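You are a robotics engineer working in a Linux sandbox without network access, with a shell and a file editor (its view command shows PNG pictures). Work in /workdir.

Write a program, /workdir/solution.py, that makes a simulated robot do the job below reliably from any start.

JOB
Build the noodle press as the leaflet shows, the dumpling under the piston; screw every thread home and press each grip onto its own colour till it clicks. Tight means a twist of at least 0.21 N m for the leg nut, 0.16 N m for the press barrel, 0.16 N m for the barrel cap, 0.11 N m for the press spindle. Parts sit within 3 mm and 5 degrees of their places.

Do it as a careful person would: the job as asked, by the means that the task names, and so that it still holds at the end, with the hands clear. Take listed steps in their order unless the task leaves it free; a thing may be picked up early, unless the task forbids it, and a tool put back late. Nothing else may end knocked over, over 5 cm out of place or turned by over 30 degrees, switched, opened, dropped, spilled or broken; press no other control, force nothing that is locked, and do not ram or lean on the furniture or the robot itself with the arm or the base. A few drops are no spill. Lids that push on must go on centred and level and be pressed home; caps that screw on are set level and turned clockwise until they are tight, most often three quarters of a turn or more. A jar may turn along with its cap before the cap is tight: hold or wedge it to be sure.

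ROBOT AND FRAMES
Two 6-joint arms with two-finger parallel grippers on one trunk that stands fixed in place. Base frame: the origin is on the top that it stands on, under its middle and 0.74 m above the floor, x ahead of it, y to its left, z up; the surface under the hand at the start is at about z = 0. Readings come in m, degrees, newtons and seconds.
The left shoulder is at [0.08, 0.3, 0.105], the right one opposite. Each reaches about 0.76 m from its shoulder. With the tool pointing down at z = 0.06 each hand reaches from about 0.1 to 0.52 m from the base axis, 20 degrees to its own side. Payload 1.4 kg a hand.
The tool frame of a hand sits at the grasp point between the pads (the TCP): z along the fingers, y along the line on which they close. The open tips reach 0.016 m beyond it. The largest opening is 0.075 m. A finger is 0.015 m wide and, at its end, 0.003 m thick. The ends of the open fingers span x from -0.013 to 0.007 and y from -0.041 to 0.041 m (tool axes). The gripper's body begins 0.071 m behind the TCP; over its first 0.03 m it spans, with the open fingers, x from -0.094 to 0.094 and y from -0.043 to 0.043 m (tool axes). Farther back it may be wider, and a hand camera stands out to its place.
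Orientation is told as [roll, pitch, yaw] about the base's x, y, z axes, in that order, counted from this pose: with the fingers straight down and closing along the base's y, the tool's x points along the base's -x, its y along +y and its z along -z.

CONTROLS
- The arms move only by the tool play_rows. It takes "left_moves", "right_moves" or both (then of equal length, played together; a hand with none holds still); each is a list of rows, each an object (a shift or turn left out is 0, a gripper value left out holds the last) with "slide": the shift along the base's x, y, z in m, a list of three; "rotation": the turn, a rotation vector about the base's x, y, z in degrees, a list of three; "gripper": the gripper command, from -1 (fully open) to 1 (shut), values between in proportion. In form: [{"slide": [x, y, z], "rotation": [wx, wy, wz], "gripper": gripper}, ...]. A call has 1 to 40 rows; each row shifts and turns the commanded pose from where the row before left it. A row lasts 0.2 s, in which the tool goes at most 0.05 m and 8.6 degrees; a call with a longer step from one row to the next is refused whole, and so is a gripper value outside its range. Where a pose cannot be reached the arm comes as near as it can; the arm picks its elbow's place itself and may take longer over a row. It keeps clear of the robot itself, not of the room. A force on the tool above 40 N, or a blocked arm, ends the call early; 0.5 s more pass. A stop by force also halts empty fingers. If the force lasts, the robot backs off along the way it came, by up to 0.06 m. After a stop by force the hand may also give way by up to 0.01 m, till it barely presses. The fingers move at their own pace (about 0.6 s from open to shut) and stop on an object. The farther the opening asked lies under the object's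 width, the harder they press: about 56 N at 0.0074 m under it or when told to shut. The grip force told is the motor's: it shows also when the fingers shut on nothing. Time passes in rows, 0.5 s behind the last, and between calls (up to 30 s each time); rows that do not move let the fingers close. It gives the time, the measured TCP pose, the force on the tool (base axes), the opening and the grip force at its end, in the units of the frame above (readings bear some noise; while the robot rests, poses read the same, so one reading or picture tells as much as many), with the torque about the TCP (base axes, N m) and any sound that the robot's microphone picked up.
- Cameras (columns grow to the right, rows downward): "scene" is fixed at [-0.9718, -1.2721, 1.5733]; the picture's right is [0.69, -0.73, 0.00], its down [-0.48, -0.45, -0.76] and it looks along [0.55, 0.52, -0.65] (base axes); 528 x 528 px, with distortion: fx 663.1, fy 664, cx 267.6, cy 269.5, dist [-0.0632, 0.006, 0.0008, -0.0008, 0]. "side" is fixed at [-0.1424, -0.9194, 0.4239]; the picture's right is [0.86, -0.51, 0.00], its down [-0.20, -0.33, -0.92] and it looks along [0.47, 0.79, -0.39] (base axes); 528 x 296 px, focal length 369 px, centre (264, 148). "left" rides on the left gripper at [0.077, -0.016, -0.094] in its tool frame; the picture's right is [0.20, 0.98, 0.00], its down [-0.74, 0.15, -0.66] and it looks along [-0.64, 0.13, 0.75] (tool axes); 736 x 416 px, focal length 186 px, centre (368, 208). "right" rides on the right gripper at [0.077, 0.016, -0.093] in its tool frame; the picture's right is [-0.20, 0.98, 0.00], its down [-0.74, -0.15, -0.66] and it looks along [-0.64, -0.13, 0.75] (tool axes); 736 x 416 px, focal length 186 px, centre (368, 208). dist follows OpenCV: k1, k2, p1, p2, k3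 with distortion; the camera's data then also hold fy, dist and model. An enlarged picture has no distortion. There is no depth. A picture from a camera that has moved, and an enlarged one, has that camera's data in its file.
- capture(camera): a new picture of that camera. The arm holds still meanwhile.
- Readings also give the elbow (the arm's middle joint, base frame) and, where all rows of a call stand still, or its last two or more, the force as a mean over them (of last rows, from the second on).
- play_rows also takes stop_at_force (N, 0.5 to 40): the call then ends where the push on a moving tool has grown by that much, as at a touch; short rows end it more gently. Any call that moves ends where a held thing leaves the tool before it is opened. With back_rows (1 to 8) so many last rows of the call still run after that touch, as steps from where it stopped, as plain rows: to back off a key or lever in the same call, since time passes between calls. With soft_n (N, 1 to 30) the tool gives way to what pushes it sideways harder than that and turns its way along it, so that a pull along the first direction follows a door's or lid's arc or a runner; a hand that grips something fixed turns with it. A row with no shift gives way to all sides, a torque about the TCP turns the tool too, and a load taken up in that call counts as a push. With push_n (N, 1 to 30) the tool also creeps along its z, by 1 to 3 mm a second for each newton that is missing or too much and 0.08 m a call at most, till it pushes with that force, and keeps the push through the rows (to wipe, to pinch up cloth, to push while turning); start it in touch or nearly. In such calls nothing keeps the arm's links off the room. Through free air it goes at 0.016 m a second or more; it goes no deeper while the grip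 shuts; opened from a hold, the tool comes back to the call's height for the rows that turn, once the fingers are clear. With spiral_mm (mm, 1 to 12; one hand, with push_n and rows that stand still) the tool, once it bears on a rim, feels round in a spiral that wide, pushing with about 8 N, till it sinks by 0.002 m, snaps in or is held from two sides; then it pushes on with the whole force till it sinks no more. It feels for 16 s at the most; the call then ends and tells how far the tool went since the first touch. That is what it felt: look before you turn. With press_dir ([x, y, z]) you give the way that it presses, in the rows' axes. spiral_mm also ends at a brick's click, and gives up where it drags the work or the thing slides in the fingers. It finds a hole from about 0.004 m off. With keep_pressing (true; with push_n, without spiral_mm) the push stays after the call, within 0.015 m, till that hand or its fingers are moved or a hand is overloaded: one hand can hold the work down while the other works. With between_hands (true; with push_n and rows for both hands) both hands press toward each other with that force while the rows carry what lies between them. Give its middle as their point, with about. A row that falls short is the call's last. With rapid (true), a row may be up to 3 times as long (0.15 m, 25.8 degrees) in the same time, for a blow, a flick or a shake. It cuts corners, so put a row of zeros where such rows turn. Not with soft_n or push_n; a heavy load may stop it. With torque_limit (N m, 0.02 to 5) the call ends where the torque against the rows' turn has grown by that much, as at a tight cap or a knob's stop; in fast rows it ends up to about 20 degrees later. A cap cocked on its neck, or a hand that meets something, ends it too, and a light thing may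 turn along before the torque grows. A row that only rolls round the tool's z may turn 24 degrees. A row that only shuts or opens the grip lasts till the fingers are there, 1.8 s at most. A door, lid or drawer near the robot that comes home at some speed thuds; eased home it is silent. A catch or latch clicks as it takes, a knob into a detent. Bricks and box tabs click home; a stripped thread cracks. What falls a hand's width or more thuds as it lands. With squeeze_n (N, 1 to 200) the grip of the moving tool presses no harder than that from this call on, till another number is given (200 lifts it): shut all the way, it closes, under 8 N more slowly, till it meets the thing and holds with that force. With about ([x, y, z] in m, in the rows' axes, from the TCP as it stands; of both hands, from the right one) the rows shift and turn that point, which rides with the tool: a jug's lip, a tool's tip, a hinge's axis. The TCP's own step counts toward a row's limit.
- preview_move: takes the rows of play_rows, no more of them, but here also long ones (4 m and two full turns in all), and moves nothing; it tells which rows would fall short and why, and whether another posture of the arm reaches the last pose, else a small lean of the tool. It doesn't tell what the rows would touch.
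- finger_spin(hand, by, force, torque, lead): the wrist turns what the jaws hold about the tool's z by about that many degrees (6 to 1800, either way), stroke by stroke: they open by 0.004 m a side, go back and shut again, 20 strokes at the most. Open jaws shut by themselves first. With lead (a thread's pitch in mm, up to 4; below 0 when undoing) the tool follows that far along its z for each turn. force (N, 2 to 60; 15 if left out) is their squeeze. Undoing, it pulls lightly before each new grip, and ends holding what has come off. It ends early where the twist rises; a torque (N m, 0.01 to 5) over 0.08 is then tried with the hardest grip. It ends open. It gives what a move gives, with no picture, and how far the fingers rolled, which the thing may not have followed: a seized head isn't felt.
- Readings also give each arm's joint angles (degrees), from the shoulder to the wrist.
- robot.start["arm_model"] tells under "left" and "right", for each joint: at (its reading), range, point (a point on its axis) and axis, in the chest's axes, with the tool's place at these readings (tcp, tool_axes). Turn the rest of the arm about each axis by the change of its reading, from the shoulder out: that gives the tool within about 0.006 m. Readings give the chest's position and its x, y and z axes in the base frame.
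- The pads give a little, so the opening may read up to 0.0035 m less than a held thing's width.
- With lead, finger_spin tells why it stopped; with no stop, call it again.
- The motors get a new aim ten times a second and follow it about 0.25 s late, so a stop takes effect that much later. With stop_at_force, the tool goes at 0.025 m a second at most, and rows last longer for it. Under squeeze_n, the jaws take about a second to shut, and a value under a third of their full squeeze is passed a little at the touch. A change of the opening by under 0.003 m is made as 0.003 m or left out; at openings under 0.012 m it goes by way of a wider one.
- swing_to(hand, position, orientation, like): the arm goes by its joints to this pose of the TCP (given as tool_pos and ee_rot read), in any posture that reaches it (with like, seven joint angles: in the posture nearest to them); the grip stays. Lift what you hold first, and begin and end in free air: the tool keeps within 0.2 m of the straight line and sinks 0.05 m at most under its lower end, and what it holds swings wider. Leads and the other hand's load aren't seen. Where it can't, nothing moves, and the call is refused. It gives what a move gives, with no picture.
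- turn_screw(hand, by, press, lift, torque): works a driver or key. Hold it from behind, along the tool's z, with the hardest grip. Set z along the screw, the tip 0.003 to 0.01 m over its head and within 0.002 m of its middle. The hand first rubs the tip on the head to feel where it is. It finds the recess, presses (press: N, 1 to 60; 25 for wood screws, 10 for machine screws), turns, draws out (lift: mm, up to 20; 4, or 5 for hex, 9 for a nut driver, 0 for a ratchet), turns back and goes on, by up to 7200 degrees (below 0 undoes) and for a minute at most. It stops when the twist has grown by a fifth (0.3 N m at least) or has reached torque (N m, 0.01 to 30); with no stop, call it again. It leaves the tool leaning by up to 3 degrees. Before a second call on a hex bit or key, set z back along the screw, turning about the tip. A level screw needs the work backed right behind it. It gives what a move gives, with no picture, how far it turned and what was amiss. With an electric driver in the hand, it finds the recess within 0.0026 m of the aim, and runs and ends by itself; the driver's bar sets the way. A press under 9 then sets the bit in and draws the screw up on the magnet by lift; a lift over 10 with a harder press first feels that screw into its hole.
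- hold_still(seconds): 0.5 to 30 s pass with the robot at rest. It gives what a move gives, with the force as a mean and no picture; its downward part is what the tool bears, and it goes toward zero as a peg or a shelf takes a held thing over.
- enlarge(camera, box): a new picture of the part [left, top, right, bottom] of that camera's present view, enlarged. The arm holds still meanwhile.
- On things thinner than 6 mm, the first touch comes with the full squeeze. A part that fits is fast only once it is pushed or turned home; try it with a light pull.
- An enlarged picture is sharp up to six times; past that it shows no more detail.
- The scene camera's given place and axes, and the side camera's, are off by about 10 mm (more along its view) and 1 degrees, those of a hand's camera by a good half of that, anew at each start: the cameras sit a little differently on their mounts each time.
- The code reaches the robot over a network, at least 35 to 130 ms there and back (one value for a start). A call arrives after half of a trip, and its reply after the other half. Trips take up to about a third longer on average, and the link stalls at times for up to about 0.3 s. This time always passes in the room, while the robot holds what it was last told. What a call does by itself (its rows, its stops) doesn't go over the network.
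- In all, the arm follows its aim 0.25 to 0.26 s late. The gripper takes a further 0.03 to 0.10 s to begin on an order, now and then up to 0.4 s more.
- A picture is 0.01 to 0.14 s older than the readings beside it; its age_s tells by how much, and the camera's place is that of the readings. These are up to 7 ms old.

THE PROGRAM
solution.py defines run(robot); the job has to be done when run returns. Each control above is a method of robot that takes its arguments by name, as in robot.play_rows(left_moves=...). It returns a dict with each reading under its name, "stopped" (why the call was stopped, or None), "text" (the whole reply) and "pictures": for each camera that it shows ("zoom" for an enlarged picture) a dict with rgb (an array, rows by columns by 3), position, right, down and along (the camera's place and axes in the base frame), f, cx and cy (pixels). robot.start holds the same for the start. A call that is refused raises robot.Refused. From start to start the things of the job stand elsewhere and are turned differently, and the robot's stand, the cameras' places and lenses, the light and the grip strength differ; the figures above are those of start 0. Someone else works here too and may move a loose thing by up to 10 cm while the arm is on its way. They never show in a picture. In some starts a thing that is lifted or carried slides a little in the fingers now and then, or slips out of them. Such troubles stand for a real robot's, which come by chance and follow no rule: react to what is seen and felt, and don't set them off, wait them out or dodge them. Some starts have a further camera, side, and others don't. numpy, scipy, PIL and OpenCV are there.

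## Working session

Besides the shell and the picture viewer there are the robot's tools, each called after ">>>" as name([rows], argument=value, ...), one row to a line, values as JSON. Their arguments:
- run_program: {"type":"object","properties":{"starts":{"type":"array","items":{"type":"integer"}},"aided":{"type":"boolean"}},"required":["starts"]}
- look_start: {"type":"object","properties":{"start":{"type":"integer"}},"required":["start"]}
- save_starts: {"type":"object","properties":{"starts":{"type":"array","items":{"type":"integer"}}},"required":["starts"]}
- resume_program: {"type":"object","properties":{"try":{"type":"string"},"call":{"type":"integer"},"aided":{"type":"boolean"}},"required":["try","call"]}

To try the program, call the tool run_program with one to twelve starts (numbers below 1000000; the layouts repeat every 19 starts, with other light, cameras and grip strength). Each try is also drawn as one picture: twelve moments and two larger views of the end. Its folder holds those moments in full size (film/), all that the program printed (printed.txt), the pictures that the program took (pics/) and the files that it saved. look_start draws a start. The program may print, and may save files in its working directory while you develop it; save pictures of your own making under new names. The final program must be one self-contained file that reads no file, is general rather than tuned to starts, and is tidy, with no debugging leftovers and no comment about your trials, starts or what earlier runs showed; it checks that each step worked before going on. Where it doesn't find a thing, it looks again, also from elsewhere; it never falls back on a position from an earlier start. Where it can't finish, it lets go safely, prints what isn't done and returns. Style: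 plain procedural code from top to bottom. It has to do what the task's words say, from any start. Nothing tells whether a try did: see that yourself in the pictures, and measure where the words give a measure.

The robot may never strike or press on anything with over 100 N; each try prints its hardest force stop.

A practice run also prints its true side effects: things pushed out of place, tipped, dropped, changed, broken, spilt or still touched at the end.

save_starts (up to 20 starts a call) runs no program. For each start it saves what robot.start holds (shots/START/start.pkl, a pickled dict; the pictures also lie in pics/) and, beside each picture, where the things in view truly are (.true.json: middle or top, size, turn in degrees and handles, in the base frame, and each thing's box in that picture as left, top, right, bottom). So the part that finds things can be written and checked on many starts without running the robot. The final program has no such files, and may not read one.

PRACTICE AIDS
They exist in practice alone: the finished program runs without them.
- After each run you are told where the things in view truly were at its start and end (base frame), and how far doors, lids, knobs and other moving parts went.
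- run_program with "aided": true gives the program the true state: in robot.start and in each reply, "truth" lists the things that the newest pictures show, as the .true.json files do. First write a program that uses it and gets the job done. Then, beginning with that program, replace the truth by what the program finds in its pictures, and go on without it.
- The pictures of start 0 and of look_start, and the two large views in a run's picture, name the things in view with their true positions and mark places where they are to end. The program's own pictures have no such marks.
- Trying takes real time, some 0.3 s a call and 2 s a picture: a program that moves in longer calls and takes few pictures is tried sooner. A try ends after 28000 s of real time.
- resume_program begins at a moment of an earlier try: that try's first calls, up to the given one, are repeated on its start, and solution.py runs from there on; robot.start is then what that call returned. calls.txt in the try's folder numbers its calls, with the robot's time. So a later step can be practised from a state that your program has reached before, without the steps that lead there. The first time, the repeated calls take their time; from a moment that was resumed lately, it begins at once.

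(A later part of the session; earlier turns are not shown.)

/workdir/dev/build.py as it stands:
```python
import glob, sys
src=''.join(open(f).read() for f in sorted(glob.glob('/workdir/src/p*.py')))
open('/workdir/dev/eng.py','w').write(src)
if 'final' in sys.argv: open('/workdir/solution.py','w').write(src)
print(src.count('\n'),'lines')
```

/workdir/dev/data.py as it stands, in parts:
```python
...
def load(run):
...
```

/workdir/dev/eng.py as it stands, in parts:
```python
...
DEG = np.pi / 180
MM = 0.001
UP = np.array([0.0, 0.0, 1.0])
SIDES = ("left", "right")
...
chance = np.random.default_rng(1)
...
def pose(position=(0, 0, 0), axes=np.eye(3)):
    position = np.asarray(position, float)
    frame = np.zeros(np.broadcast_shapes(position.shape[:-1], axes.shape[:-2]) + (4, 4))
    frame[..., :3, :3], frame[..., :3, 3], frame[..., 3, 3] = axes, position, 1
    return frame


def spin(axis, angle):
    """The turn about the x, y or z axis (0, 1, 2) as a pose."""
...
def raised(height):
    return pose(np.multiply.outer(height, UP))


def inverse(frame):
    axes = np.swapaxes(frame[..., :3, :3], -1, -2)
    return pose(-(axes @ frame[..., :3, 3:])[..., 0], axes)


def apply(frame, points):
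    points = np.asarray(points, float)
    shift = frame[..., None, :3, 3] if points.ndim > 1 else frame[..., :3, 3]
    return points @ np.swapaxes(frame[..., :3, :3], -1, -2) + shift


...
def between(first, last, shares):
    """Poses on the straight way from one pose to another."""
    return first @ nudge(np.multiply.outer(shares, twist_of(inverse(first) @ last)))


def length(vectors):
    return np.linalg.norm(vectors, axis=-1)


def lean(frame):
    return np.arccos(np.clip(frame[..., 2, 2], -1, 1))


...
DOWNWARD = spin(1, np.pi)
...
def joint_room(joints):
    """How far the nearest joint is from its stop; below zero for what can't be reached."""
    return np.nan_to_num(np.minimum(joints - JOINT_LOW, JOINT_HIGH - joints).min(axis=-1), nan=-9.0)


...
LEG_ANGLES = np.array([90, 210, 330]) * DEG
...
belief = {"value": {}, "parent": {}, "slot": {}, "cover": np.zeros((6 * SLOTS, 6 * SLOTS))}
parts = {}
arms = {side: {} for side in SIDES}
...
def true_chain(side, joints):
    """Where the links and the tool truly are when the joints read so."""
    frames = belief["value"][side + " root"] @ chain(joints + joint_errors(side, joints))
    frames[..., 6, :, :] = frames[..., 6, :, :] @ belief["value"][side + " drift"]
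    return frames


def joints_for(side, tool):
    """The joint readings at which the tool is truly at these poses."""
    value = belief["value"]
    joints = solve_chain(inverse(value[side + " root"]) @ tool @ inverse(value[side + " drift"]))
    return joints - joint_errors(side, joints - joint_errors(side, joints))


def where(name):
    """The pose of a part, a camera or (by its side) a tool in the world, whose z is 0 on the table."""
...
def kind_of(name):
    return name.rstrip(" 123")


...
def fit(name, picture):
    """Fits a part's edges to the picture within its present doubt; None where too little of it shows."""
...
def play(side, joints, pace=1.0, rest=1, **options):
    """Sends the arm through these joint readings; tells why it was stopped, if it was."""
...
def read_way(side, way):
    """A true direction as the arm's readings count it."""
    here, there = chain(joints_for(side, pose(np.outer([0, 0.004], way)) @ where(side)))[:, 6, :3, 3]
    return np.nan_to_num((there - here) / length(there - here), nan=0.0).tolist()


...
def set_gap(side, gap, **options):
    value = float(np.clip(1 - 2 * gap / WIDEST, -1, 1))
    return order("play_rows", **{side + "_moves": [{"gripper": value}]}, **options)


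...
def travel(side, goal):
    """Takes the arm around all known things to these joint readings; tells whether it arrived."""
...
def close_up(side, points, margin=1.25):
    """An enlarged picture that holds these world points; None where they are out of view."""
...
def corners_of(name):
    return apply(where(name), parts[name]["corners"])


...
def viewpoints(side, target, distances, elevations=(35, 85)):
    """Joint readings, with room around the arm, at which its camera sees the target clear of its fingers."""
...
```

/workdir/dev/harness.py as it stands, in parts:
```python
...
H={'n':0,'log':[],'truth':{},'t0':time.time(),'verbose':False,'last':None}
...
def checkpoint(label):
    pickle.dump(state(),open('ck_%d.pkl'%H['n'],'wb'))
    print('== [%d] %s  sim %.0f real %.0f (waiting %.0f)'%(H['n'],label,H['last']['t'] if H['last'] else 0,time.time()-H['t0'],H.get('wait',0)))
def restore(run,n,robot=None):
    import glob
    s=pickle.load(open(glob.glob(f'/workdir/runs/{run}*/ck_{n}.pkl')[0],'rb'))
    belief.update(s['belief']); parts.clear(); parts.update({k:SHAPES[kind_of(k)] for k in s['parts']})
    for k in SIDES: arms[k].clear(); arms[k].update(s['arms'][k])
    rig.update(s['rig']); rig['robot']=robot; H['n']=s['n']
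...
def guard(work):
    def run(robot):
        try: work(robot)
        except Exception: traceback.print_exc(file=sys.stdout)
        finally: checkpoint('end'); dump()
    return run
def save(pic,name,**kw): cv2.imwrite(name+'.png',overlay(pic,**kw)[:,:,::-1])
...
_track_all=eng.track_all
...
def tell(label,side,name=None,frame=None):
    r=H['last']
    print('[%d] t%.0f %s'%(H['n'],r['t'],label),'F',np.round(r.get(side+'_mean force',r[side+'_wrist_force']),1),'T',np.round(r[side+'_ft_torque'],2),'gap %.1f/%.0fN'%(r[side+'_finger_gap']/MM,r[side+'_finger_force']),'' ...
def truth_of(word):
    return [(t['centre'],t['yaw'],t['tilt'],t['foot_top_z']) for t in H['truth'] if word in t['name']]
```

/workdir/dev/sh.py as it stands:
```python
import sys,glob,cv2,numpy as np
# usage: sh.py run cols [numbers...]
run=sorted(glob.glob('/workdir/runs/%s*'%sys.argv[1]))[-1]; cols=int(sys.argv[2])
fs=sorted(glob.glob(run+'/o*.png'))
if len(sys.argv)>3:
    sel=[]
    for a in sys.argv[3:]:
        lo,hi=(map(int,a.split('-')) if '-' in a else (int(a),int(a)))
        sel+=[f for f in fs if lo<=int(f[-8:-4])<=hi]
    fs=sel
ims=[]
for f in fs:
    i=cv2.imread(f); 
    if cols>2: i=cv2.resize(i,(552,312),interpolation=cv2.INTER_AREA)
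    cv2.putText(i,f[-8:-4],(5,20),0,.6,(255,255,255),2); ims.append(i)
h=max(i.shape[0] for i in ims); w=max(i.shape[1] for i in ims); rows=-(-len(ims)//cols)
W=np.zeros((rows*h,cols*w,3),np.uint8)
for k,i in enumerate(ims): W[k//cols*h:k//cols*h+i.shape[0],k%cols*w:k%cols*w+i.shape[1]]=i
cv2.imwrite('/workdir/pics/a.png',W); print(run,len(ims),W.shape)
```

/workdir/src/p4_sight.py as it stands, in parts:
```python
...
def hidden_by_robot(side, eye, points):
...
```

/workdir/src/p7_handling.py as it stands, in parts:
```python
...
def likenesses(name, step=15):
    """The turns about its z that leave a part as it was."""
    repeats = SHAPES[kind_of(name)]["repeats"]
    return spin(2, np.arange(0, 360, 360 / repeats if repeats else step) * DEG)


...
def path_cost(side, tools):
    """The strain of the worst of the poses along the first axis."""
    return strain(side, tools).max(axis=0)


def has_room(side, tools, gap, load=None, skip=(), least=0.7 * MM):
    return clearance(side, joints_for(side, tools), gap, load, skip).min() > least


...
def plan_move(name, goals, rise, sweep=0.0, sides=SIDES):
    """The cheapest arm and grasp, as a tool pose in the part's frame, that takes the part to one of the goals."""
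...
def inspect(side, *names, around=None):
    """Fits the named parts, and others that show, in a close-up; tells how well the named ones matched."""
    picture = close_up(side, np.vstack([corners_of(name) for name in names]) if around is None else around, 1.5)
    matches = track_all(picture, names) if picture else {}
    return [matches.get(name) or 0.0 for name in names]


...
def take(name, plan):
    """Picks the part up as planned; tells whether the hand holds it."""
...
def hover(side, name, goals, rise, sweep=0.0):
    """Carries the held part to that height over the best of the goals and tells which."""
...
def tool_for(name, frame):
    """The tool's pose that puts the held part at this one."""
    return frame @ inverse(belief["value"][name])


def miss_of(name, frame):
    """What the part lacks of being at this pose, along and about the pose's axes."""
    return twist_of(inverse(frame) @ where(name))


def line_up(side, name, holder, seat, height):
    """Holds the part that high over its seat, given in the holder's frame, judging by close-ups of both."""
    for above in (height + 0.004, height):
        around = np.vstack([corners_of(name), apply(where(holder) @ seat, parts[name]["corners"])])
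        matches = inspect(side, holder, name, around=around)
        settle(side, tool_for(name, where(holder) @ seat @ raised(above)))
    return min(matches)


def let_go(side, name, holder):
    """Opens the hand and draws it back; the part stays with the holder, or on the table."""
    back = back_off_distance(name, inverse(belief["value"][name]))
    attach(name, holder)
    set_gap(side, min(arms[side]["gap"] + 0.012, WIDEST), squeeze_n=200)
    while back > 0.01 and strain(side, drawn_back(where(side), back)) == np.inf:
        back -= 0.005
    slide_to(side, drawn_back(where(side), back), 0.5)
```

```bash
cd /workdir
cat > src/p8_fitting.py <<'E'


# ---------------------------------------------------------------- putting parts in

ENTRIES = {  # in mm: height of the first touch over the seat, radius of the fit (below 0 if the part is its hole); tilt
    "dish": (3.5, 40, 0),
    "leg": (22, 9.9, 15),
    "plate": (25.6, -4.75, 0),
    "nut": (15.6, -4, 12),
    "die": (12, 27, 7),
    "barrel": (7, -31, 6),
    "dumpling": (0, 21, 0),
    "piston": (10, 24, 7),
    "cap": (10, -28, 6),
    "spindle": (10, 6, 12),
    "red grip": (17, -3.7, 12),
    "green grip": (17, -2.7, 12),
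}


def move_part(side, name, frames, pace=0.5):
    """Takes the held part through these poses."""
    frames = np.concatenate([where(name)[None], np.reshape(frames, (-1, 4, 4))])
    fine = np.concatenate([between(a, b, np.linspace(0, 1, 7)[1:]) for a, b in zip(frames, frames[1:])])
    return play(side, joints_for(side, tool_for(name, fine)), pace, rest=0)


def tipped(name, mouth, azimuth, shift, height, share=1.0):
    """The part over its mouth, tipped toward the azimuth, its lowest point that far past the wall and that high."""
    _, radius, tilt = ENTRIES[kind_of(name)]
    toe = pose([abs(radius) * MM, 0, 0])
    return (mouth @ spin(2, azimuth) @ pose([np.sign(radius) * shift, 0, height]) @ toe @ spin(1, share * tilt * DEG)
            @ inverse(toe) @ spin(2, -azimuth))


def tip_in(side, name, mouth, azimuth):
    """Dips one edge of the part past the rim, slides it against the wall and stands the part up."""
    _, radius, tilt = ENTRIES[kind_of(name)]
    aside, dip = min(3.5, 0.5 * abs(radius)) * MM, min(2.2, abs(radius) * tilt * DEG) * MM
    for height in (7 * MM, 4 * MM, 1.5 * MM, -dip):
        move_part(side, name, tipped(name, mouth, azimuth, -aside, height))
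    pressed = tipped(name, mouth, azimuth, 6 * MM, -dip)
    move_part(side, name, pressed, 0.08)
    lag = pose((where(name) - pressed)[:3, 3] * [1, 1, 0])
    move_part(side, name, lag @ np.array([tipped(name, mouth, azimuth, 5 * MM, -dip - 2.5 * MM, 0), mouth @ raised(-5 * MM)]), 0.3)


def tipping_ways(side, name, mouth):
    """The azimuths toward which the part can be tipped, the easiest first."""
    azimuths = np.arange(45, 405, 90 if kind_of(name) == "leg" else 30) * DEG
    tools = tool_for(name, np.array([[tipped(name, mouth, one, shift, -2 * MM) for one in azimuths] for shift in (-4 * MM, 6 * MM)]))
    costs = path_cost(side, tools)
    return [azimuths[index] for index in np.argsort(costs)
            if costs[index] < np.inf and has_room(side, tools[:1, index], arms[side]["gap"], least=-0.5 * MM)]


def enter(side, name, holder, seat):
    """Works the held part into the mouth over its seat; tells whether it went in."""
    height, _, tilt = ENTRIES[kind_of(name)]
    for attempt in range(10):
        look_at_fit(side, name, holder, seat)
        mouth = where(holder) @ seat @ raised(height * MM) @ pose([*chance.normal(size=2) * min(attempt, 4) * 0.2 * MM, 0])
        ways = tipping_ways(side, name, mouth) if tilt else []
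        if ways:
            tip_in(side, name, mouth, ways[attempt % min(len(ways), 4)])
        else:
            for above in (6, 3.5, 1.5, -4.5):
                move_part(side, name, mouth @ raised(above * MM), 0.5 if above > 0 else 0.05)
        if miss_of(name, mouth)[2] < -3 * MM:
            return True
        move_part(side, name, mouth @ raised(8 * MM), 0.2)
    return False


def look_at_fit(side, name, holder, seat):
    around = np.vstack([corners_of(name), apply(where(holder) @ seat, parts[name]["corners"])])
    return min(inspect(side, holder, name, around=around))


def lower(side, name, seat):
    """Lowers the part that has entered till it sits; tells how high over its seat it stayed."""
    for _ in range(8):
        above = miss_of(name, seat)[2]
        step = min(above + 1.2 * MM, 6 * MM)
        move_part(side, name, raised(-step) @ where(name), 0.1)
        if above < 4 * MM or above - miss_of(name, seat)[2] < 0.3 * step:
            break
    return miss_of(name, seat)[2]
E
python - <<'E'
p='/workdir/src/p7_handling.py'; s=open(p).read()
a=s.index("def line_up"); b=s.index("def let_go")
s=s[:a]+s[b:]
open(p,'w').write(s)
E
python dev/build.py; cat > dev/steps.py <<'E'
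from harness import *
def fetch(name,holder,seats,sweep=0,sides=SIDES):
    mouth=ENTRIES[kind_of(name)][0]*MM
    plan=plan_move(name,where(holder)@seats,mouth+.012,sweep,sides); side=plan['side']
    print(name,side,'cost %.2f tilt %.0f'%(plan['cost'],lean(plan['grasp']@DOWNWARD)/DEG))
    assert take(name,plan),'take failed'
    k=hover(side,name,where(holder)@seats,mouth+.012,sweep); seat=seats[k]
    return side,seat
def put(name,holder,seats):
    side,seat=fetch(name,holder,seats); n=H['n']
    ok=enter(side,name,holder,seat) if name!='dish' else look_at_fit(side,name,holder,seat)
    tell('entered after %d calls'%(H['n']-n),side,name,where(holder)@seat); assert ok
    lower(side,name,where(holder)@seat); tell('low',side,name,where(holder)@seat)
    let_go(side,name,holder)
    inspect(side,name); tell('free',side,name,where(holder)@seat)
    checkpoint(name); return True
E
cat > solution.py <<'E'
import sys; sys.path.insert(0,'/workdir/dev')
from steps import *
def work(robot):
    restore('016',144,robot); H['show']=0
    for i in range(3):
        assert put('leg %d'%(i+1),'base',spin(2,LEG_ANGLES[i])@pose([.08,0,.014])@likenesses('leg'))
    H['show']=1
    assert put('plate','base',raised(.0844)@likenesses('plate'))
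run=guard(work)
E
```

```text
1590 lines
```

>>> resume_program(try="016_start0", call=144, aided=true)

```text
start 0: the program ran to its end; ended at 355 s after 157 calls; force stops 0; side effects: none; picture: runs/021_start0/film.png
truly, at the start (base frame, m): press base middle [0.271, -0.11, 0.018], turned -90.0 degrees; noodle dish middle [0.197, 0.315, 0.014], turned 89.0 degrees; press leg middle [0.377, -0.289, 0.054], turned -90.0 degrees; press leg middle [0.377, -0.339, 0.054], turned -90.0 degrees; press leg middle [0.377, -0.389, 0.054], turned -90.0 degrees; press top plate middle [0.161, 0.113, 0.009], turned -107.0 degrees; noodle die middle [0.176, -0.401, 0.008], turned -166.0 degrees; rice dumpling middle [0.484, 0.149, 0.02], turned 95.0 degrees; press piston middle [0.246, -0.279, 0.015], turned -157.0 degrees; leg nut middle [0.416, -0.161, 0.007], turned 70.0 degrees; leg nut middle [0.004, -0.213, 0.007], turned 132.0 degrees; leg nut middle [0.032, -0.11, 0.007], turned -141.0 degrees; press barrel middle [0.343, 0.299, 0.039], turned 100.0 degrees; barrel cap middle [0.2, -0.536, 0.014], turned -172.0 degrees; press spindle middle [0.377, -0.449, 0.046], turned 0.0 degrees; red spindle grip middle [0.272, -0.39, 0.011], turned -85.0 degrees
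truly, at the end (base frame, m): press base middle [0.271, -0.11, 0.018], turned -90.0 degrees; noodle dish middle [0.272, -0.111, 0.028], turned 84.0 degrees; press leg middle [0.232, -0.179, 0.062], turned -30.0 degrees; press leg middle [0.352, -0.109, 0.062], turned -90.0 degrees; press leg middle [0.23, -0.04, 0.062], turned -60.0 degrees; press top plate middle [0.291, -0.109, 0.093], turned -90.0 degrees; noodle die middle [0.176, -0.401, 0.008], turned -166.0 degrees; rice dumpling middle [0.484, 0.149, 0.02], turned 95.0 degrees; press piston middle [0.246, -0.279, 0.015], turned -157.0 degrees; leg nut middle [0.416, -0.161, 0.007], turned 70.0 degrees; leg nut middle [0.004, -0.213, 0.007], turned 132.0 degrees; leg nut middle [0.032, -0.11, 0.007], turned -141.0 degrees; press barrel middle [0.343, 0.299, 0.039], turned 100.0 degrees; barrel cap middle [0.2, -0.536, 0.014], turned -172.0 degrees; press spindle middle [0.378, -0.449, 0.046], turned -1.0 degrees; red spindle grip middle [0.272, -0.39, 0.011], turned -85.0 degrees
leg 1 right cost 0.33 tilt 8
[172] t216 entered after 7 calls F [-1.7 -0.7 -2. ] T [-0.04  0.01 -0.03] gap 13.4/56N [-0.9 -0.5 15.5  0.5  0.6 -0.8]
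[176] t220 low F [ 1.7  0.5 12.1] T [ 0.   -0.05 -0.01] gap 13.4/56N [-1.3  0.  -0.4  0.6  0.7 -0.6]
[179] t224 free F [-0.3  1.3 -1.7] T [-0.02 -0.02 -0.08] gap 25.3/0N [-0.6  0.1 -0.6  0.4  0.7 -0.5]
== [179] leg 1  sim 224 real 44 (waiting 41)
leg 2 right cost 0.40 tilt 8
[215] t262 entered after 15 calls F [ 2.3  1.6 -0.4] T [-0.03  0.04  0.05] gap 13.4/56N [-1.5  0.  14.6 -0.4 -0.3  1.1]
[219] t266 low F [1.5 0.6 5.8] T [-0.02  0.18 -0.11] gap 13.4/56N [-1.1 -0.1 -0.4 -0.4 -0.7  0.4]
[222] t270 free F [ 1.1  0.  -1.4] T [0.03 0.   0.03] gap 25.3/0N [ 0.1  0.1 -1.6 -0.2  0.3  0.1]
== [222] leg 2  sim 270 real 88 (waiting 82)
leg 3 right cost 0.34 tilt 8
[259] t310 entered after 15 calls F [ 1.9  3.2 -1.3] T [-0.01  0.03  0.02] gap 13.4/57N [-1.5  1.2 16.5 -0.3 -0.3  1.1]
[263] t314 low F [2.6 1.7 7.2] T [-0.02  0.12 -0.01] gap 13.4/56N [-0.9  0.9 -0.4 -0.3 -0.7  0.7]
[266] t318 free F [ 0.4 -0.8 -1.5] T [0.01 0.01 0.03] gap 25.3/0N [-0.3  0.8  0.2  0.1  0.4  0. ]
== [266] leg 3  sim 318 real 139 (waiting 130)
plate right cost 0.69 tilt 15
   [271] plate 0.77 base 0.69 leg 3 0.84 leg 2 0.77 barrel 0.91 leaflet 0.97
   [272] plate 0.80
   [277] plate 0.78
   [283] plate 0.81
   [285] plate 0.77
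   [289] base 0.83 plate 0.85
[293] t346 entered after 5 calls F [ 0.9  0.2 -1.7] T [-0.04  0.02  0.  ] gap 62.6/56N [-0.2  0.4 21.1  0.2 -0.2  0.2]
[298] t351 low F [-0.2  1.3  8.1] T [-0.1   0.08 -0.03] gap 62.6/56N [ 0.5 -0.7 -0.6  0.  -0.3 -0. ]
   [301] plate 0.80
[301] t355 free F [-0.2  0.3 -1.3] T [ 0.01 -0.05 -0.05] gap 74.6/0N [ 0.9 -0.5 -0.4 -0.  -0.2  0. ]
== [301] plate  sim 355 real 175 (waiting 163)
== [301] end  sim 355 real 175 (waiting 163)
```

```bash
cd /workdir && cat >> dev/steps.py <<'E'
def turn_about(side,axis,angle,pace=.5,sink=0,rest=0,**o):
    s=np.linspace(0,1,3+int(abs(angle)/(4*DEG)))[1:]
    tools=axis@raised(-sink*s)@spin(2,-angle*s)@inverse(axis)@where(side)
    if o.get('push_n'): o['press_dir']=read_way(side,-UP)
    return play(side,joints_for(side,tools),pace,rest=rest,**o)
E
cat > solution.py <<'E'
import sys; sys.path.insert(0,'/workdir/dev')
from steps import *
def work(robot):
    restore('021',301,robot); H['show']=1
    name='nut 1'; holder='leg 1'
    side,seat=fetch(name,holder,raised(.0804)@likenesses(name),sweep=150*DEG)
    look_at_fit(side,name,holder,seat); S=where(holder)@seat
    for above in (8,5,2.5): move_part(side,name,S@raised((15.6+above)*MM))
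    look_at_fit(side,name,holder,seat); S=where(holder)@seat
    move_part(side,name,S@raised((15.6+1.5)*MM))
    tell('over',side,name,S); checkpoint('over')
    for k in range(4):
        move_part(side,name,raised(-.0015)@where(name)); tell('down',side,name,S)
        if H['last'][side+'_wrist_force'][2]>4: break
    look_at_fit(side,name,holder,seat)
    for k in range(6):
        turn_about(side,S,25*DEG,.6,rest=1,push_n=4); tell('turn',side,name,S)
    look_at_fit(side,name,holder,seat); print(truth_of('nut'))
run=guard(work)
E
```

```text
(no output)
```

>>> resume_program(try="021_start0", call=301, aided=true)

```text
start 0: the program ran to its end; ended at 399 s after 40 calls; force stops 0; side effects: np nut0 is still touched; picture: runs/022_start0/film.png
truly, at the start (base frame, m): press base middle [0.271, -0.11, 0.018], turned -90.0 degrees; noodle dish middle [0.197, 0.315, 0.014], turned 89.0 degrees; press leg middle [0.377, -0.289, 0.054], turned -90.0 degrees; press leg middle [0.377, -0.339, 0.054], turned -90.0 degrees; press leg middle [0.377, -0.389, 0.054], turned -90.0 degrees; press top plate middle [0.161, 0.113, 0.009], turned -107.0 degrees; noodle die middle [0.176, -0.401, 0.008], turned -166.0 degrees; rice dumpling middle [0.484, 0.149, 0.02], turned 95.0 degrees; press piston middle [0.246, -0.279, 0.015], turned -157.0 degrees; leg nut middle [0.416, -0.161, 0.007], turned 70.0 degrees; leg nut middle [0.004, -0.213, 0.007], turned 132.0 degrees; leg nut middle [0.032, -0.11, 0.007], turned -141.0 degrees; press barrel middle [0.343, 0.299, 0.039], turned 100.0 degrees; barrel cap middle [0.2, -0.536, 0.014], turned -172.0 degrees; press spindle middle [0.377, -0.449, 0.046], turned 0.0 degrees; red spindle grip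 middle [0.272, -0.39, 0.011], turned -85.0 degrees
truly, at the end (base frame, m): press base middle [0.271, -0.11, 0.018], turned -90.0 degrees; noodle dish middle [0.272, -0.111, 0.028], turned 84.0 degrees; press leg middle [0.231, -0.179, 0.062], turned -32.0 degrees; press leg middle [0.351, -0.109, 0.062], turned -90.0 degrees; press leg middle [0.23, -0.04, 0.062], turned -60.0 degrees; press top plate middle [0.291, -0.109, 0.093], turned -90.0 degrees; noodle die middle [0.176, -0.401, 0.008], turned -166.0 degrees; rice dumpling middle [0.484, 0.149, 0.02], turned 95.0 degrees; press piston middle [0.246, -0.279, 0.015], turned -157.0 degrees; leg nut middle [0.231, -0.18, 0.108], turned -18.0 degrees; leg nut middle [0.004, -0.213, 0.007], turned 132.0 degrees; leg nut middle [0.032, -0.11, 0.007], turned -141.0 degrees; press barrel middle [0.343, 0.299, 0.039], turned 100.0 degrees; barrel cap middle [0.2, -0.536, 0.014], turned -172.0 degrees; press spindle middle [0.378, -0.449, 0.046], turned -1.0 degrees; red spindle grip middle [0.272, -0.39, 0.011], turned -85.0 degrees
nut 1 right cost 0.91 tilt 0
   [306] plate 0.95 base 0.67 leg 2 0.91 nut 1 0.77 dumpling 0.51 green grip 0.96 leaflet 0.96 rack 0.70
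   [307] nut 1 0.51
   [312] nut 1 0.38
   [318] nut 1 0.51
   [320] nut 1 0.46
   [324] leg 1 0.95 nut 1 0.48
   [328] leg 1 0.90 nut 1 0.48
[329] t382 over F [-2.1 -1.1 -1.2] T [0.04 0.05 0.01] gap 26.7/56N [ 1.3 -0.6 16.8 -0.   0.2 -0. ]
== [329] over  sim 382 real 195 (waiting 24)
[330] t383 down F [-0.4  0.6  0.7] T [0.02 0.05 0.03] gap 26.7/56N [ 1.  -0.6 16.4 -0.   0.2 -0.1]
[331] t384 down F [-0.3  0.5  2. ] T [0.03 0.   0.02] gap 26.7/56N [ 0.8 -0.8 15.3  0.   0.3 -0.1]
[332] t384 down F [0.1 0.7 0.4] T [ 0.    0.03 -0.02] gap 26.7/56N [ 0.1 -0.9 12.6 -0.   0.4 -0.1]
[333] t385 down F [-0.4  0.3  1.1] T [0.04 0.06 0.02] gap 26.7/56N [ 0.2 -0.8 10.8 -0.   0.4 -0.2]
   [334] leg 1 0.76 nut 1 0.49
[335] t388 turn F [-1.4 -1.   5.2] T [ 0.11 -0.07  0.03] gap 26.7/56N [  0.   -0.9   6.8  -0.3   0.1 -24.7]
[336] t390 turn F [1.1 1.5 4.8] T [ 0.04 -0.05  0.08] gap 26.7/56N [ -0.3  -1.2   7.   -0.3   0.3 -49.8]
[337] t392 turn F [2.2 2.3 3.4] T [0.04 0.03 0.05] gap 26.7/56N [ -0.5  -1.2   7.2  -0.1   0.7 -74.8]
[338] t394 turn F [2.3 1.3 4.9] T [-0.01 -0.07  0.07] gap 26.7/56N [ -0.8  -0.7   6.8  -0.1   0.8 -99.6]
[339] t396 turn F [2.1 0.9 4.5] T [-0.07 -0.04  0.04] gap 26.7/56N [  -1.    -0.8    6.9    0.3    0.7 -124.6]
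[340] t399 turn F [1.8 1.5 7.9] T [-0.12 -0.02  0.09] gap 26.7/56N [  -1.1   -0.3    6.7    0.6    0.7 -149.6]
   [341] nut 1 0.40
[([0.231, -0.18, 0.108], -18.0, 1, [0.101, 0.115]), ([0.004, -0.213, 0.007], 132.0, 0, [0.0, 0.014]), ([0.032, -0.11, 0.007], -141.0, 0, [0.0, 0.014])]
== [341] end  sim 399 real 229 (waiting 57)
```

```bash
cd /workdir && python dev/sh.py 022 2 307 312 318 328 334 341
```

```text
/workdir/runs/022_start0 6 (1248, 1472, 3)
```

View /workdir/pics/a.png

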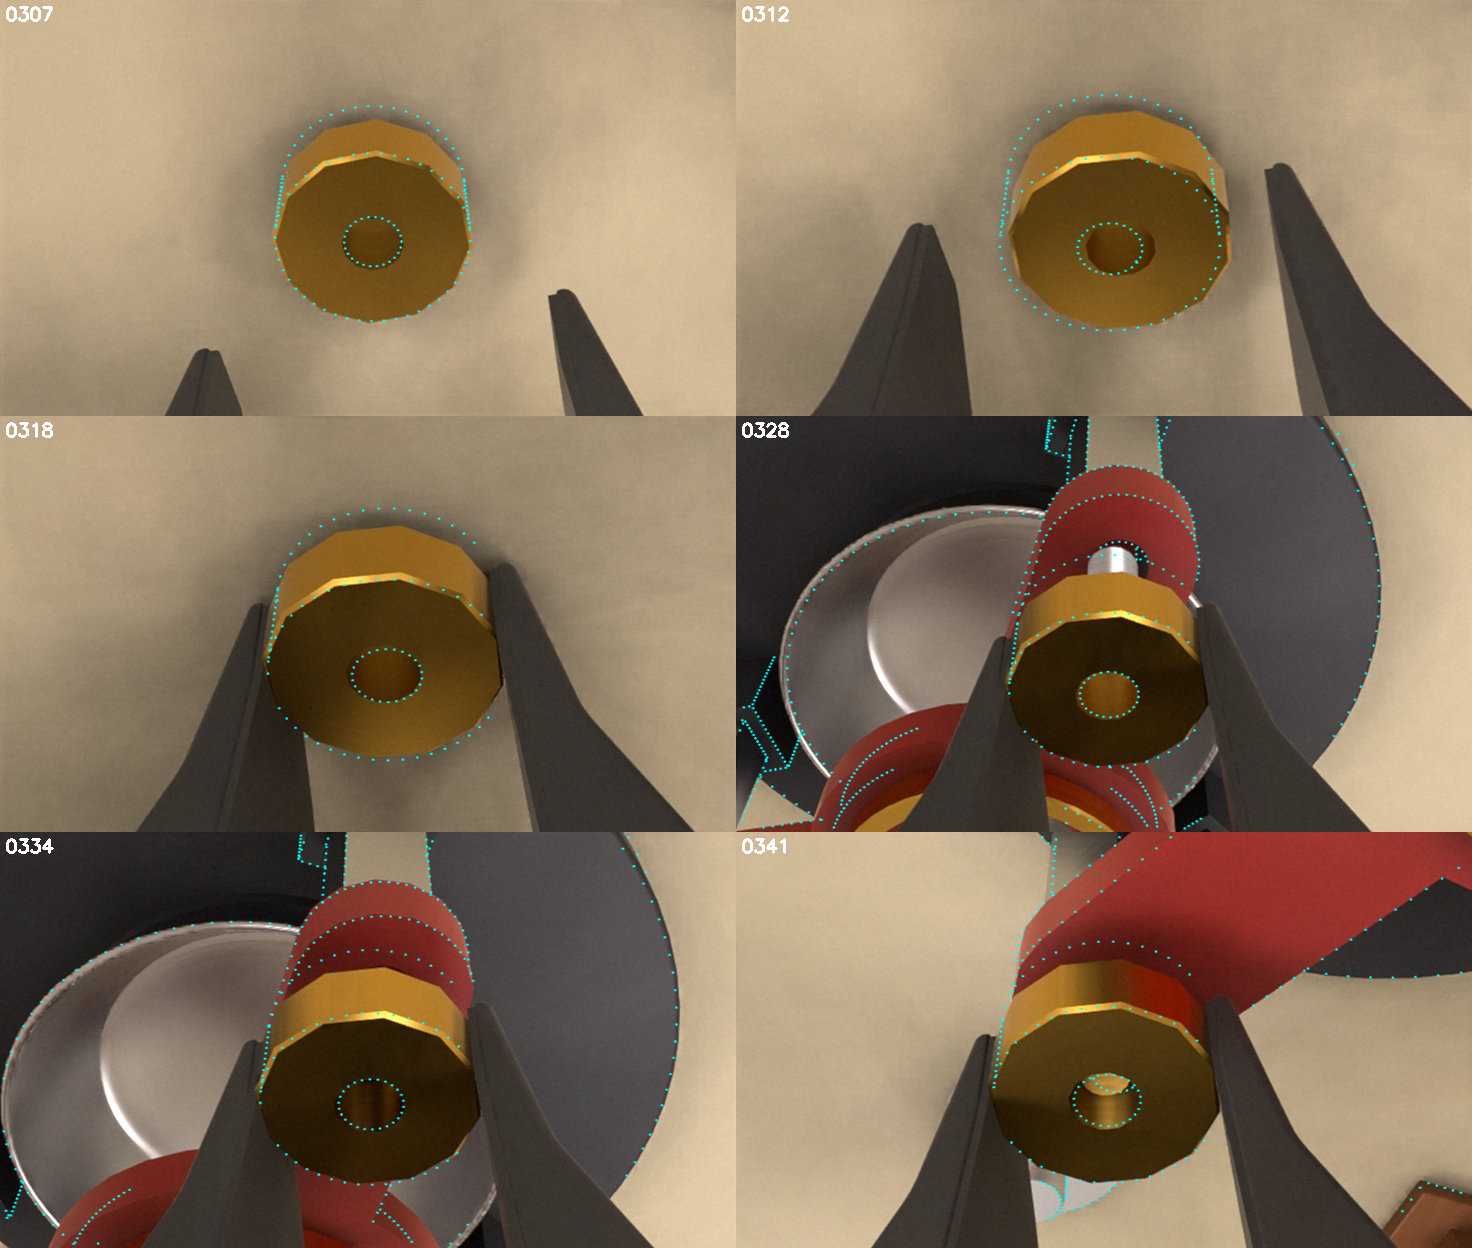

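```bash
cd /workdir && cat >> dev/steps.py <<'E'
def sweep_limit(side,axis,sign,room=4*DEG):
    a=np.arange(0,260,4)*DEG
    ok=joint_room(joints_for(side,axis@spin(2,sign*a)@inverse(axis)@where(side)))>room
    ok[:3]=True
    return a[np.argmin(ok)-1] if not ok.all() else a[-1]
def watch(side,target,size=.03,dist=(.16,.26),elev=(2,25)):
    c=np.vstack([viewpoints(side,target,dist,elev) for _ in range(4)])
    eyes=(true_chain(side,c)[:,6]@belief['value'][side+' camera'])[:,:3,3]
    hands=true_chain(side,c)[:,6,:3,3]
    ok=np.array([not (hidden_by_robot(side,e,target[None])[0]) for e in eyes])&(length((hands-target)[:,:2])>.13)
    c=c[ok]; eyes=eyes[ok]
    print('watch choices',len(c))
    for k in np.argsort((eyes[:,2]-target[2])/length(eyes-target))[:5]:
        if travel(side,c[k]): return True
def peek(side,target,size,label=None,track=True):
    pic=close_up(side,target+size*np.vstack([np.eye(3),-np.eye(3)]),1.0)
    if track: _track_all(pic)
    save(pic,'o%04d'%H['n']); return pic
from harness import _track_all
E
cat > solution.py <<'E'
import sys; sys.path.insert(0,'/workdir/dev')
from steps import *
def work(robot):
    restore('022',341,robot); H['show']=0
    name='nut 1'; holder='leg 1'; side='right'
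    S=where(holder)@raised(.0804); grasp=inverse(belief['value'][name])
    watch('left',S[:3,3]); peek('left',S[:3,3]+.008*UP,.02,track=False)
    for k in range(6):
        set_gap(side,.037)
        turn_about(side,S,-sweep_limit(side,S,1),1.0)
        set_gap(side,0,squeeze_n=25); z0=where(side)[2,3]
        a=sweep_limit(side,S,-1)
        st=turn_about(side,S,a,.9,rest=2,push_n=4,torque_limit=.3)
        tell('turn %.0f dz %.1f'%(a/DEG,(where(side)[2,3]-z0)/MM),side,name,S)
        peek('left',S[:3,3]+.008*UP,.02,track=False); print(truth_of('nut')[0])
        checkpoint('stroke')
        if st: break
run=guard(work)
E
```

```text
(no output)
```

>>> resume_program(try="022_start0", call=341, aided=true)

```text
start 0: the program ran to its end; ended at 453 s after 17 calls; force stops 0; side effects: np top is still touched; picture: runs/023_start0/film.png
truly, at the start (base frame, m): press base middle [0.271, -0.11, 0.018], turned -90.0 degrees; noodle dish middle [0.197, 0.315, 0.014], turned 89.0 degrees; press leg middle [0.377, -0.289, 0.054], turned -90.0 degrees; press leg middle [0.377, -0.339, 0.054], turned -90.0 degrees; press leg middle [0.377, -0.389, 0.054], turned -90.0 degrees; press top plate middle [0.161, 0.113, 0.009], turned -107.0 degrees; noodle die middle [0.176, -0.401, 0.008], turned -166.0 degrees; rice dumpling middle [0.484, 0.149, 0.02], turned 95.0 degrees; press piston middle [0.246, -0.279, 0.015], turned -157.0 degrees; leg nut middle [0.416, -0.161, 0.007], turned 70.0 degrees; leg nut middle [0.004, -0.213, 0.007], turned 132.0 degrees; leg nut middle [0.032, -0.11, 0.007], turned -141.0 degrees; press barrel middle [0.343, 0.299, 0.039], turned 100.0 degrees; barrel cap middle [0.2, -0.536, 0.014], turned -172.0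 degrees; press spindle middle [0.377, -0.449, 0.046], turned 0.0 degrees; red spindle grip middle [0.272, -0.39, 0.011], turned -85.0 degrees
truly, at the end (base frame, m): press base middle [0.266, -0.108, 0.018], turned -86.0 degrees; noodle dish middle [0.267, -0.109, 0.028], turned 87.0 degrees; press leg middle [0.232, -0.179, 0.062], turned -26.0 degrees; press leg middle [0.347, -0.103, 0.062], turned -86.0 degrees; press leg middle [0.223, -0.042, 0.062], turned -56.0 degrees; press top plate middle [0.288, -0.108, 0.093], turned -87.0 degrees; noodle die middle [0.176, -0.401, 0.008], turned -166.0 degrees; rice dumpling middle [0.484, 0.149, 0.02], turned 95.0 degrees; press piston middle [0.246, -0.279, 0.015], turned -157.0 degrees; leg nut middle [0.232, -0.18, 0.106], turned 151.0 degrees; leg nut middle [0.004, -0.213, 0.007], turned 132.0 degrees; leg nut middle [0.032, -0.11, 0.007], turned -141.0 degrees; press barrel middle [0.343, 0.299, 0.039], turned 100.0 degrees; barrel cap middle [0.2, -0.536, 0.014], turned -172.0 degrees; press spindle middle [0.378, -0.449, 0.046], turned -1.0 degrees; red spindle grip middle [0.272, -0.39, 0.011], turned -85.0 degrees
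watch choices 49
[347] t422 turn 244 dz -1.3 F [ 1.1 -0.6  5.2] T [-0.02  0.03  0.09] gap 27.0/21N [  -1.4    0.6    4.2    1.2    2.  -177.4]
([0.231, -0.179, 0.107], 99.0, 1, [0.1, 0.114])
== [348] stroke  sim 422 real 86 (waiting 36)
[352] t440 turn 244 dz -1.7 F [ 1.2 -0.7  5.6] T [ 0.04 -0.03  0.06] gap 26.9/21N [   0.8    1.1    0.4    1.3    1.6 -177.5]
([0.231, -0.179, 0.106], -142.0, 0, [0.099, 0.113])
== [353] stroke  sim 440 real 112 (waiting 61)
   [357] stopped in row 4 (right hand): the torque grew by the amount asked; the commanded pose is now the measured one
[357] t453 turn 192 dz 0.1 F [0.1 1.6 5.7] T [-0.01  0.03  0.1 ] gap 5.4/20N [ 49.   -3.    4.4  -3.4 -11.9  58.6]
([0.232, -0.18, 0.106], 151.0, 1, [0.099, 0.113])
== [358] stroke  sim 453 real 134 (waiting 83)
== [358] end  sim 453 real 134 (waiting 83)
```

```bash
cd /workdir && python dev/sh.py 023 2; python - <<'E'
import pickle,numpy as np
L=pickle.load(open('/workdir/runs/023_start0/log.pkl','rb'))
for n,c,kw,d in L:
    if c=='play_rows' and 'right_moves' in kw: print(n,len(kw['right_moves']),'%.1f'%d['t'],d['right_tool_pos'],d['right_ee_rot'],d['right_joint angles'],d['right_wrist_force'],d['right_finger_gap'],d['stopped'],np.sum([r.get('slide',[0,0,0]) for r in kw['right_moves']],0).round(4), d['left_tool_pos'])
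E
```

```text
/workdir/runs/023_start0 4 (832, 1472, 3)
344 1 406.8 [0.2334, -0.1835, 0.1168] [-1.1, 1.6, -59.4] [20.8, -12.2, 0.0, 117.6, 75.9, 88.6, 80.2] [-0.1, -0.1, 0.1] 0.0367 None [0 0 0] [0.2188, -0.0449, 0.1665]
345 28 413.0 [0.2304, -0.1796, 0.116] [0.8, 0.5, 154.6] [47.5, -17.3, 0.0, 121.4, 76.6, 90.7, -107.1] [0.5, 1.7, 1.6] 0.0367 None [-0.0017  0.0043  0.0004] [0.2186, -0.0448, 0.1663]
346 1 414.4 [0.2301, -0.1791, 0.1157] [0.8, 0.6, 155.7] [47.7, -17.5, 0.0, 121.6, 76.5, 90.8, -108.0] [-1.6, -1.5, 1.1] 0.027 None [0 0 0] [0.2186, -0.0447, 0.1662]
347 36 422.2 [0.2315, -0.1842, 0.1136] [-1.7, 1.4, -87.1] [20.8, -17.4, 0.0, 122.1, 76.5, 88.1, 107.9] [2.2, 0.8, 6.4] 0.027 None [ 0.0023 -0.0051 -0.0008] [0.2185, -0.0447, 0.1663]
349 1 424.3 [0.2316, -0.1838, 0.114] [-1.7, 1.6, -87.2] [20.8, -17.5, 0.0, 122.1, 76.5, 88.0, 107.9] [-0.3, -0.3, 0.1] 0.0371 None [0 0 0] [0.2185, -0.0447, 0.1663]
350 31 431.1 [0.2329, -0.1799, 0.1124] [0.8, 0.6, 154.7] [46.9, -17.1, 0.0, 122.0, 75.6, 90.8, -107.8] [0.5, 1.5, 0.3] 0.0371 None [0.0002 0.0049 0.0008] [0.2184, -0.0447, 0.1664]
351 1 432.5 [0.2318, -0.1796, 0.1123] [0.7, 0.7, 155.8] [47.2, -17.5, 0.0, 122.4, 75.5, 90.9, -108.6] [1.5, 1.8, 1.8] 0.0269 None [0 0 0] [0.2184, -0.0447, 0.1664]
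352 36 440.3 [0.2321, -0.182, 0.1098] [-1.4, 1.3, -87.2] [21.5, -17.4, 0.0, 123.0, 75.4, 88.3, 108.6] [0.7, -0.2, 5.8] 0.0269 None [ 0.0003 -0.0028 -0.0007] [0.2184, -0.0447, 0.1665]
354 1 442.4 [0.232, -0.1816, 0.1101] [-1.4, 1.5, -87.2] [21.5, -17.5, 0.0, 123.0, 75.4, 88.1, 108.6] [0.7, -0.8, -0.9] 0.0369 None [0 0 0] [0.2184, -0.0447, 0.1666]
355 31 449.1 [0.2535, -0.1569, 0.1134] [-6.3, 2.6, 156.0] [46.7, -17.2, 0.0, 122.6, 67.9, 90.3, -109.5] [1.9, 7.8, 3.9] 0.0364 None [0.0015 0.0014 0.0008] [0.2184, -0.0448, 0.1667]
356 1 451.8 [0.2558, -0.1475, 0.1135] [-8.3, 2.1, 158.3] [46.6, -17.2, 0.0, 122.7, 66.1, 88.9, -111.7] [1.1, 7.6, 0.4] 0.0048 None [0 0 0] [0.2183, -0.0448, 0.1667]
357 29 453.2 [0.2584, -0.1417, 0.1136] [-9.8, -2.6, 149.2] [45.0, -14.9, 0.0, 120.5, 65.6, 85.1, -103.6] [0.1, 1.6, 5.7] 0.0054 stopped in row 4 (right hand): the torque grew by the amount asked; the commanded pose is now the measured one [-0.0514 -0.0605  0.0018] [0.2184, -0.0447, 0.1666]
```

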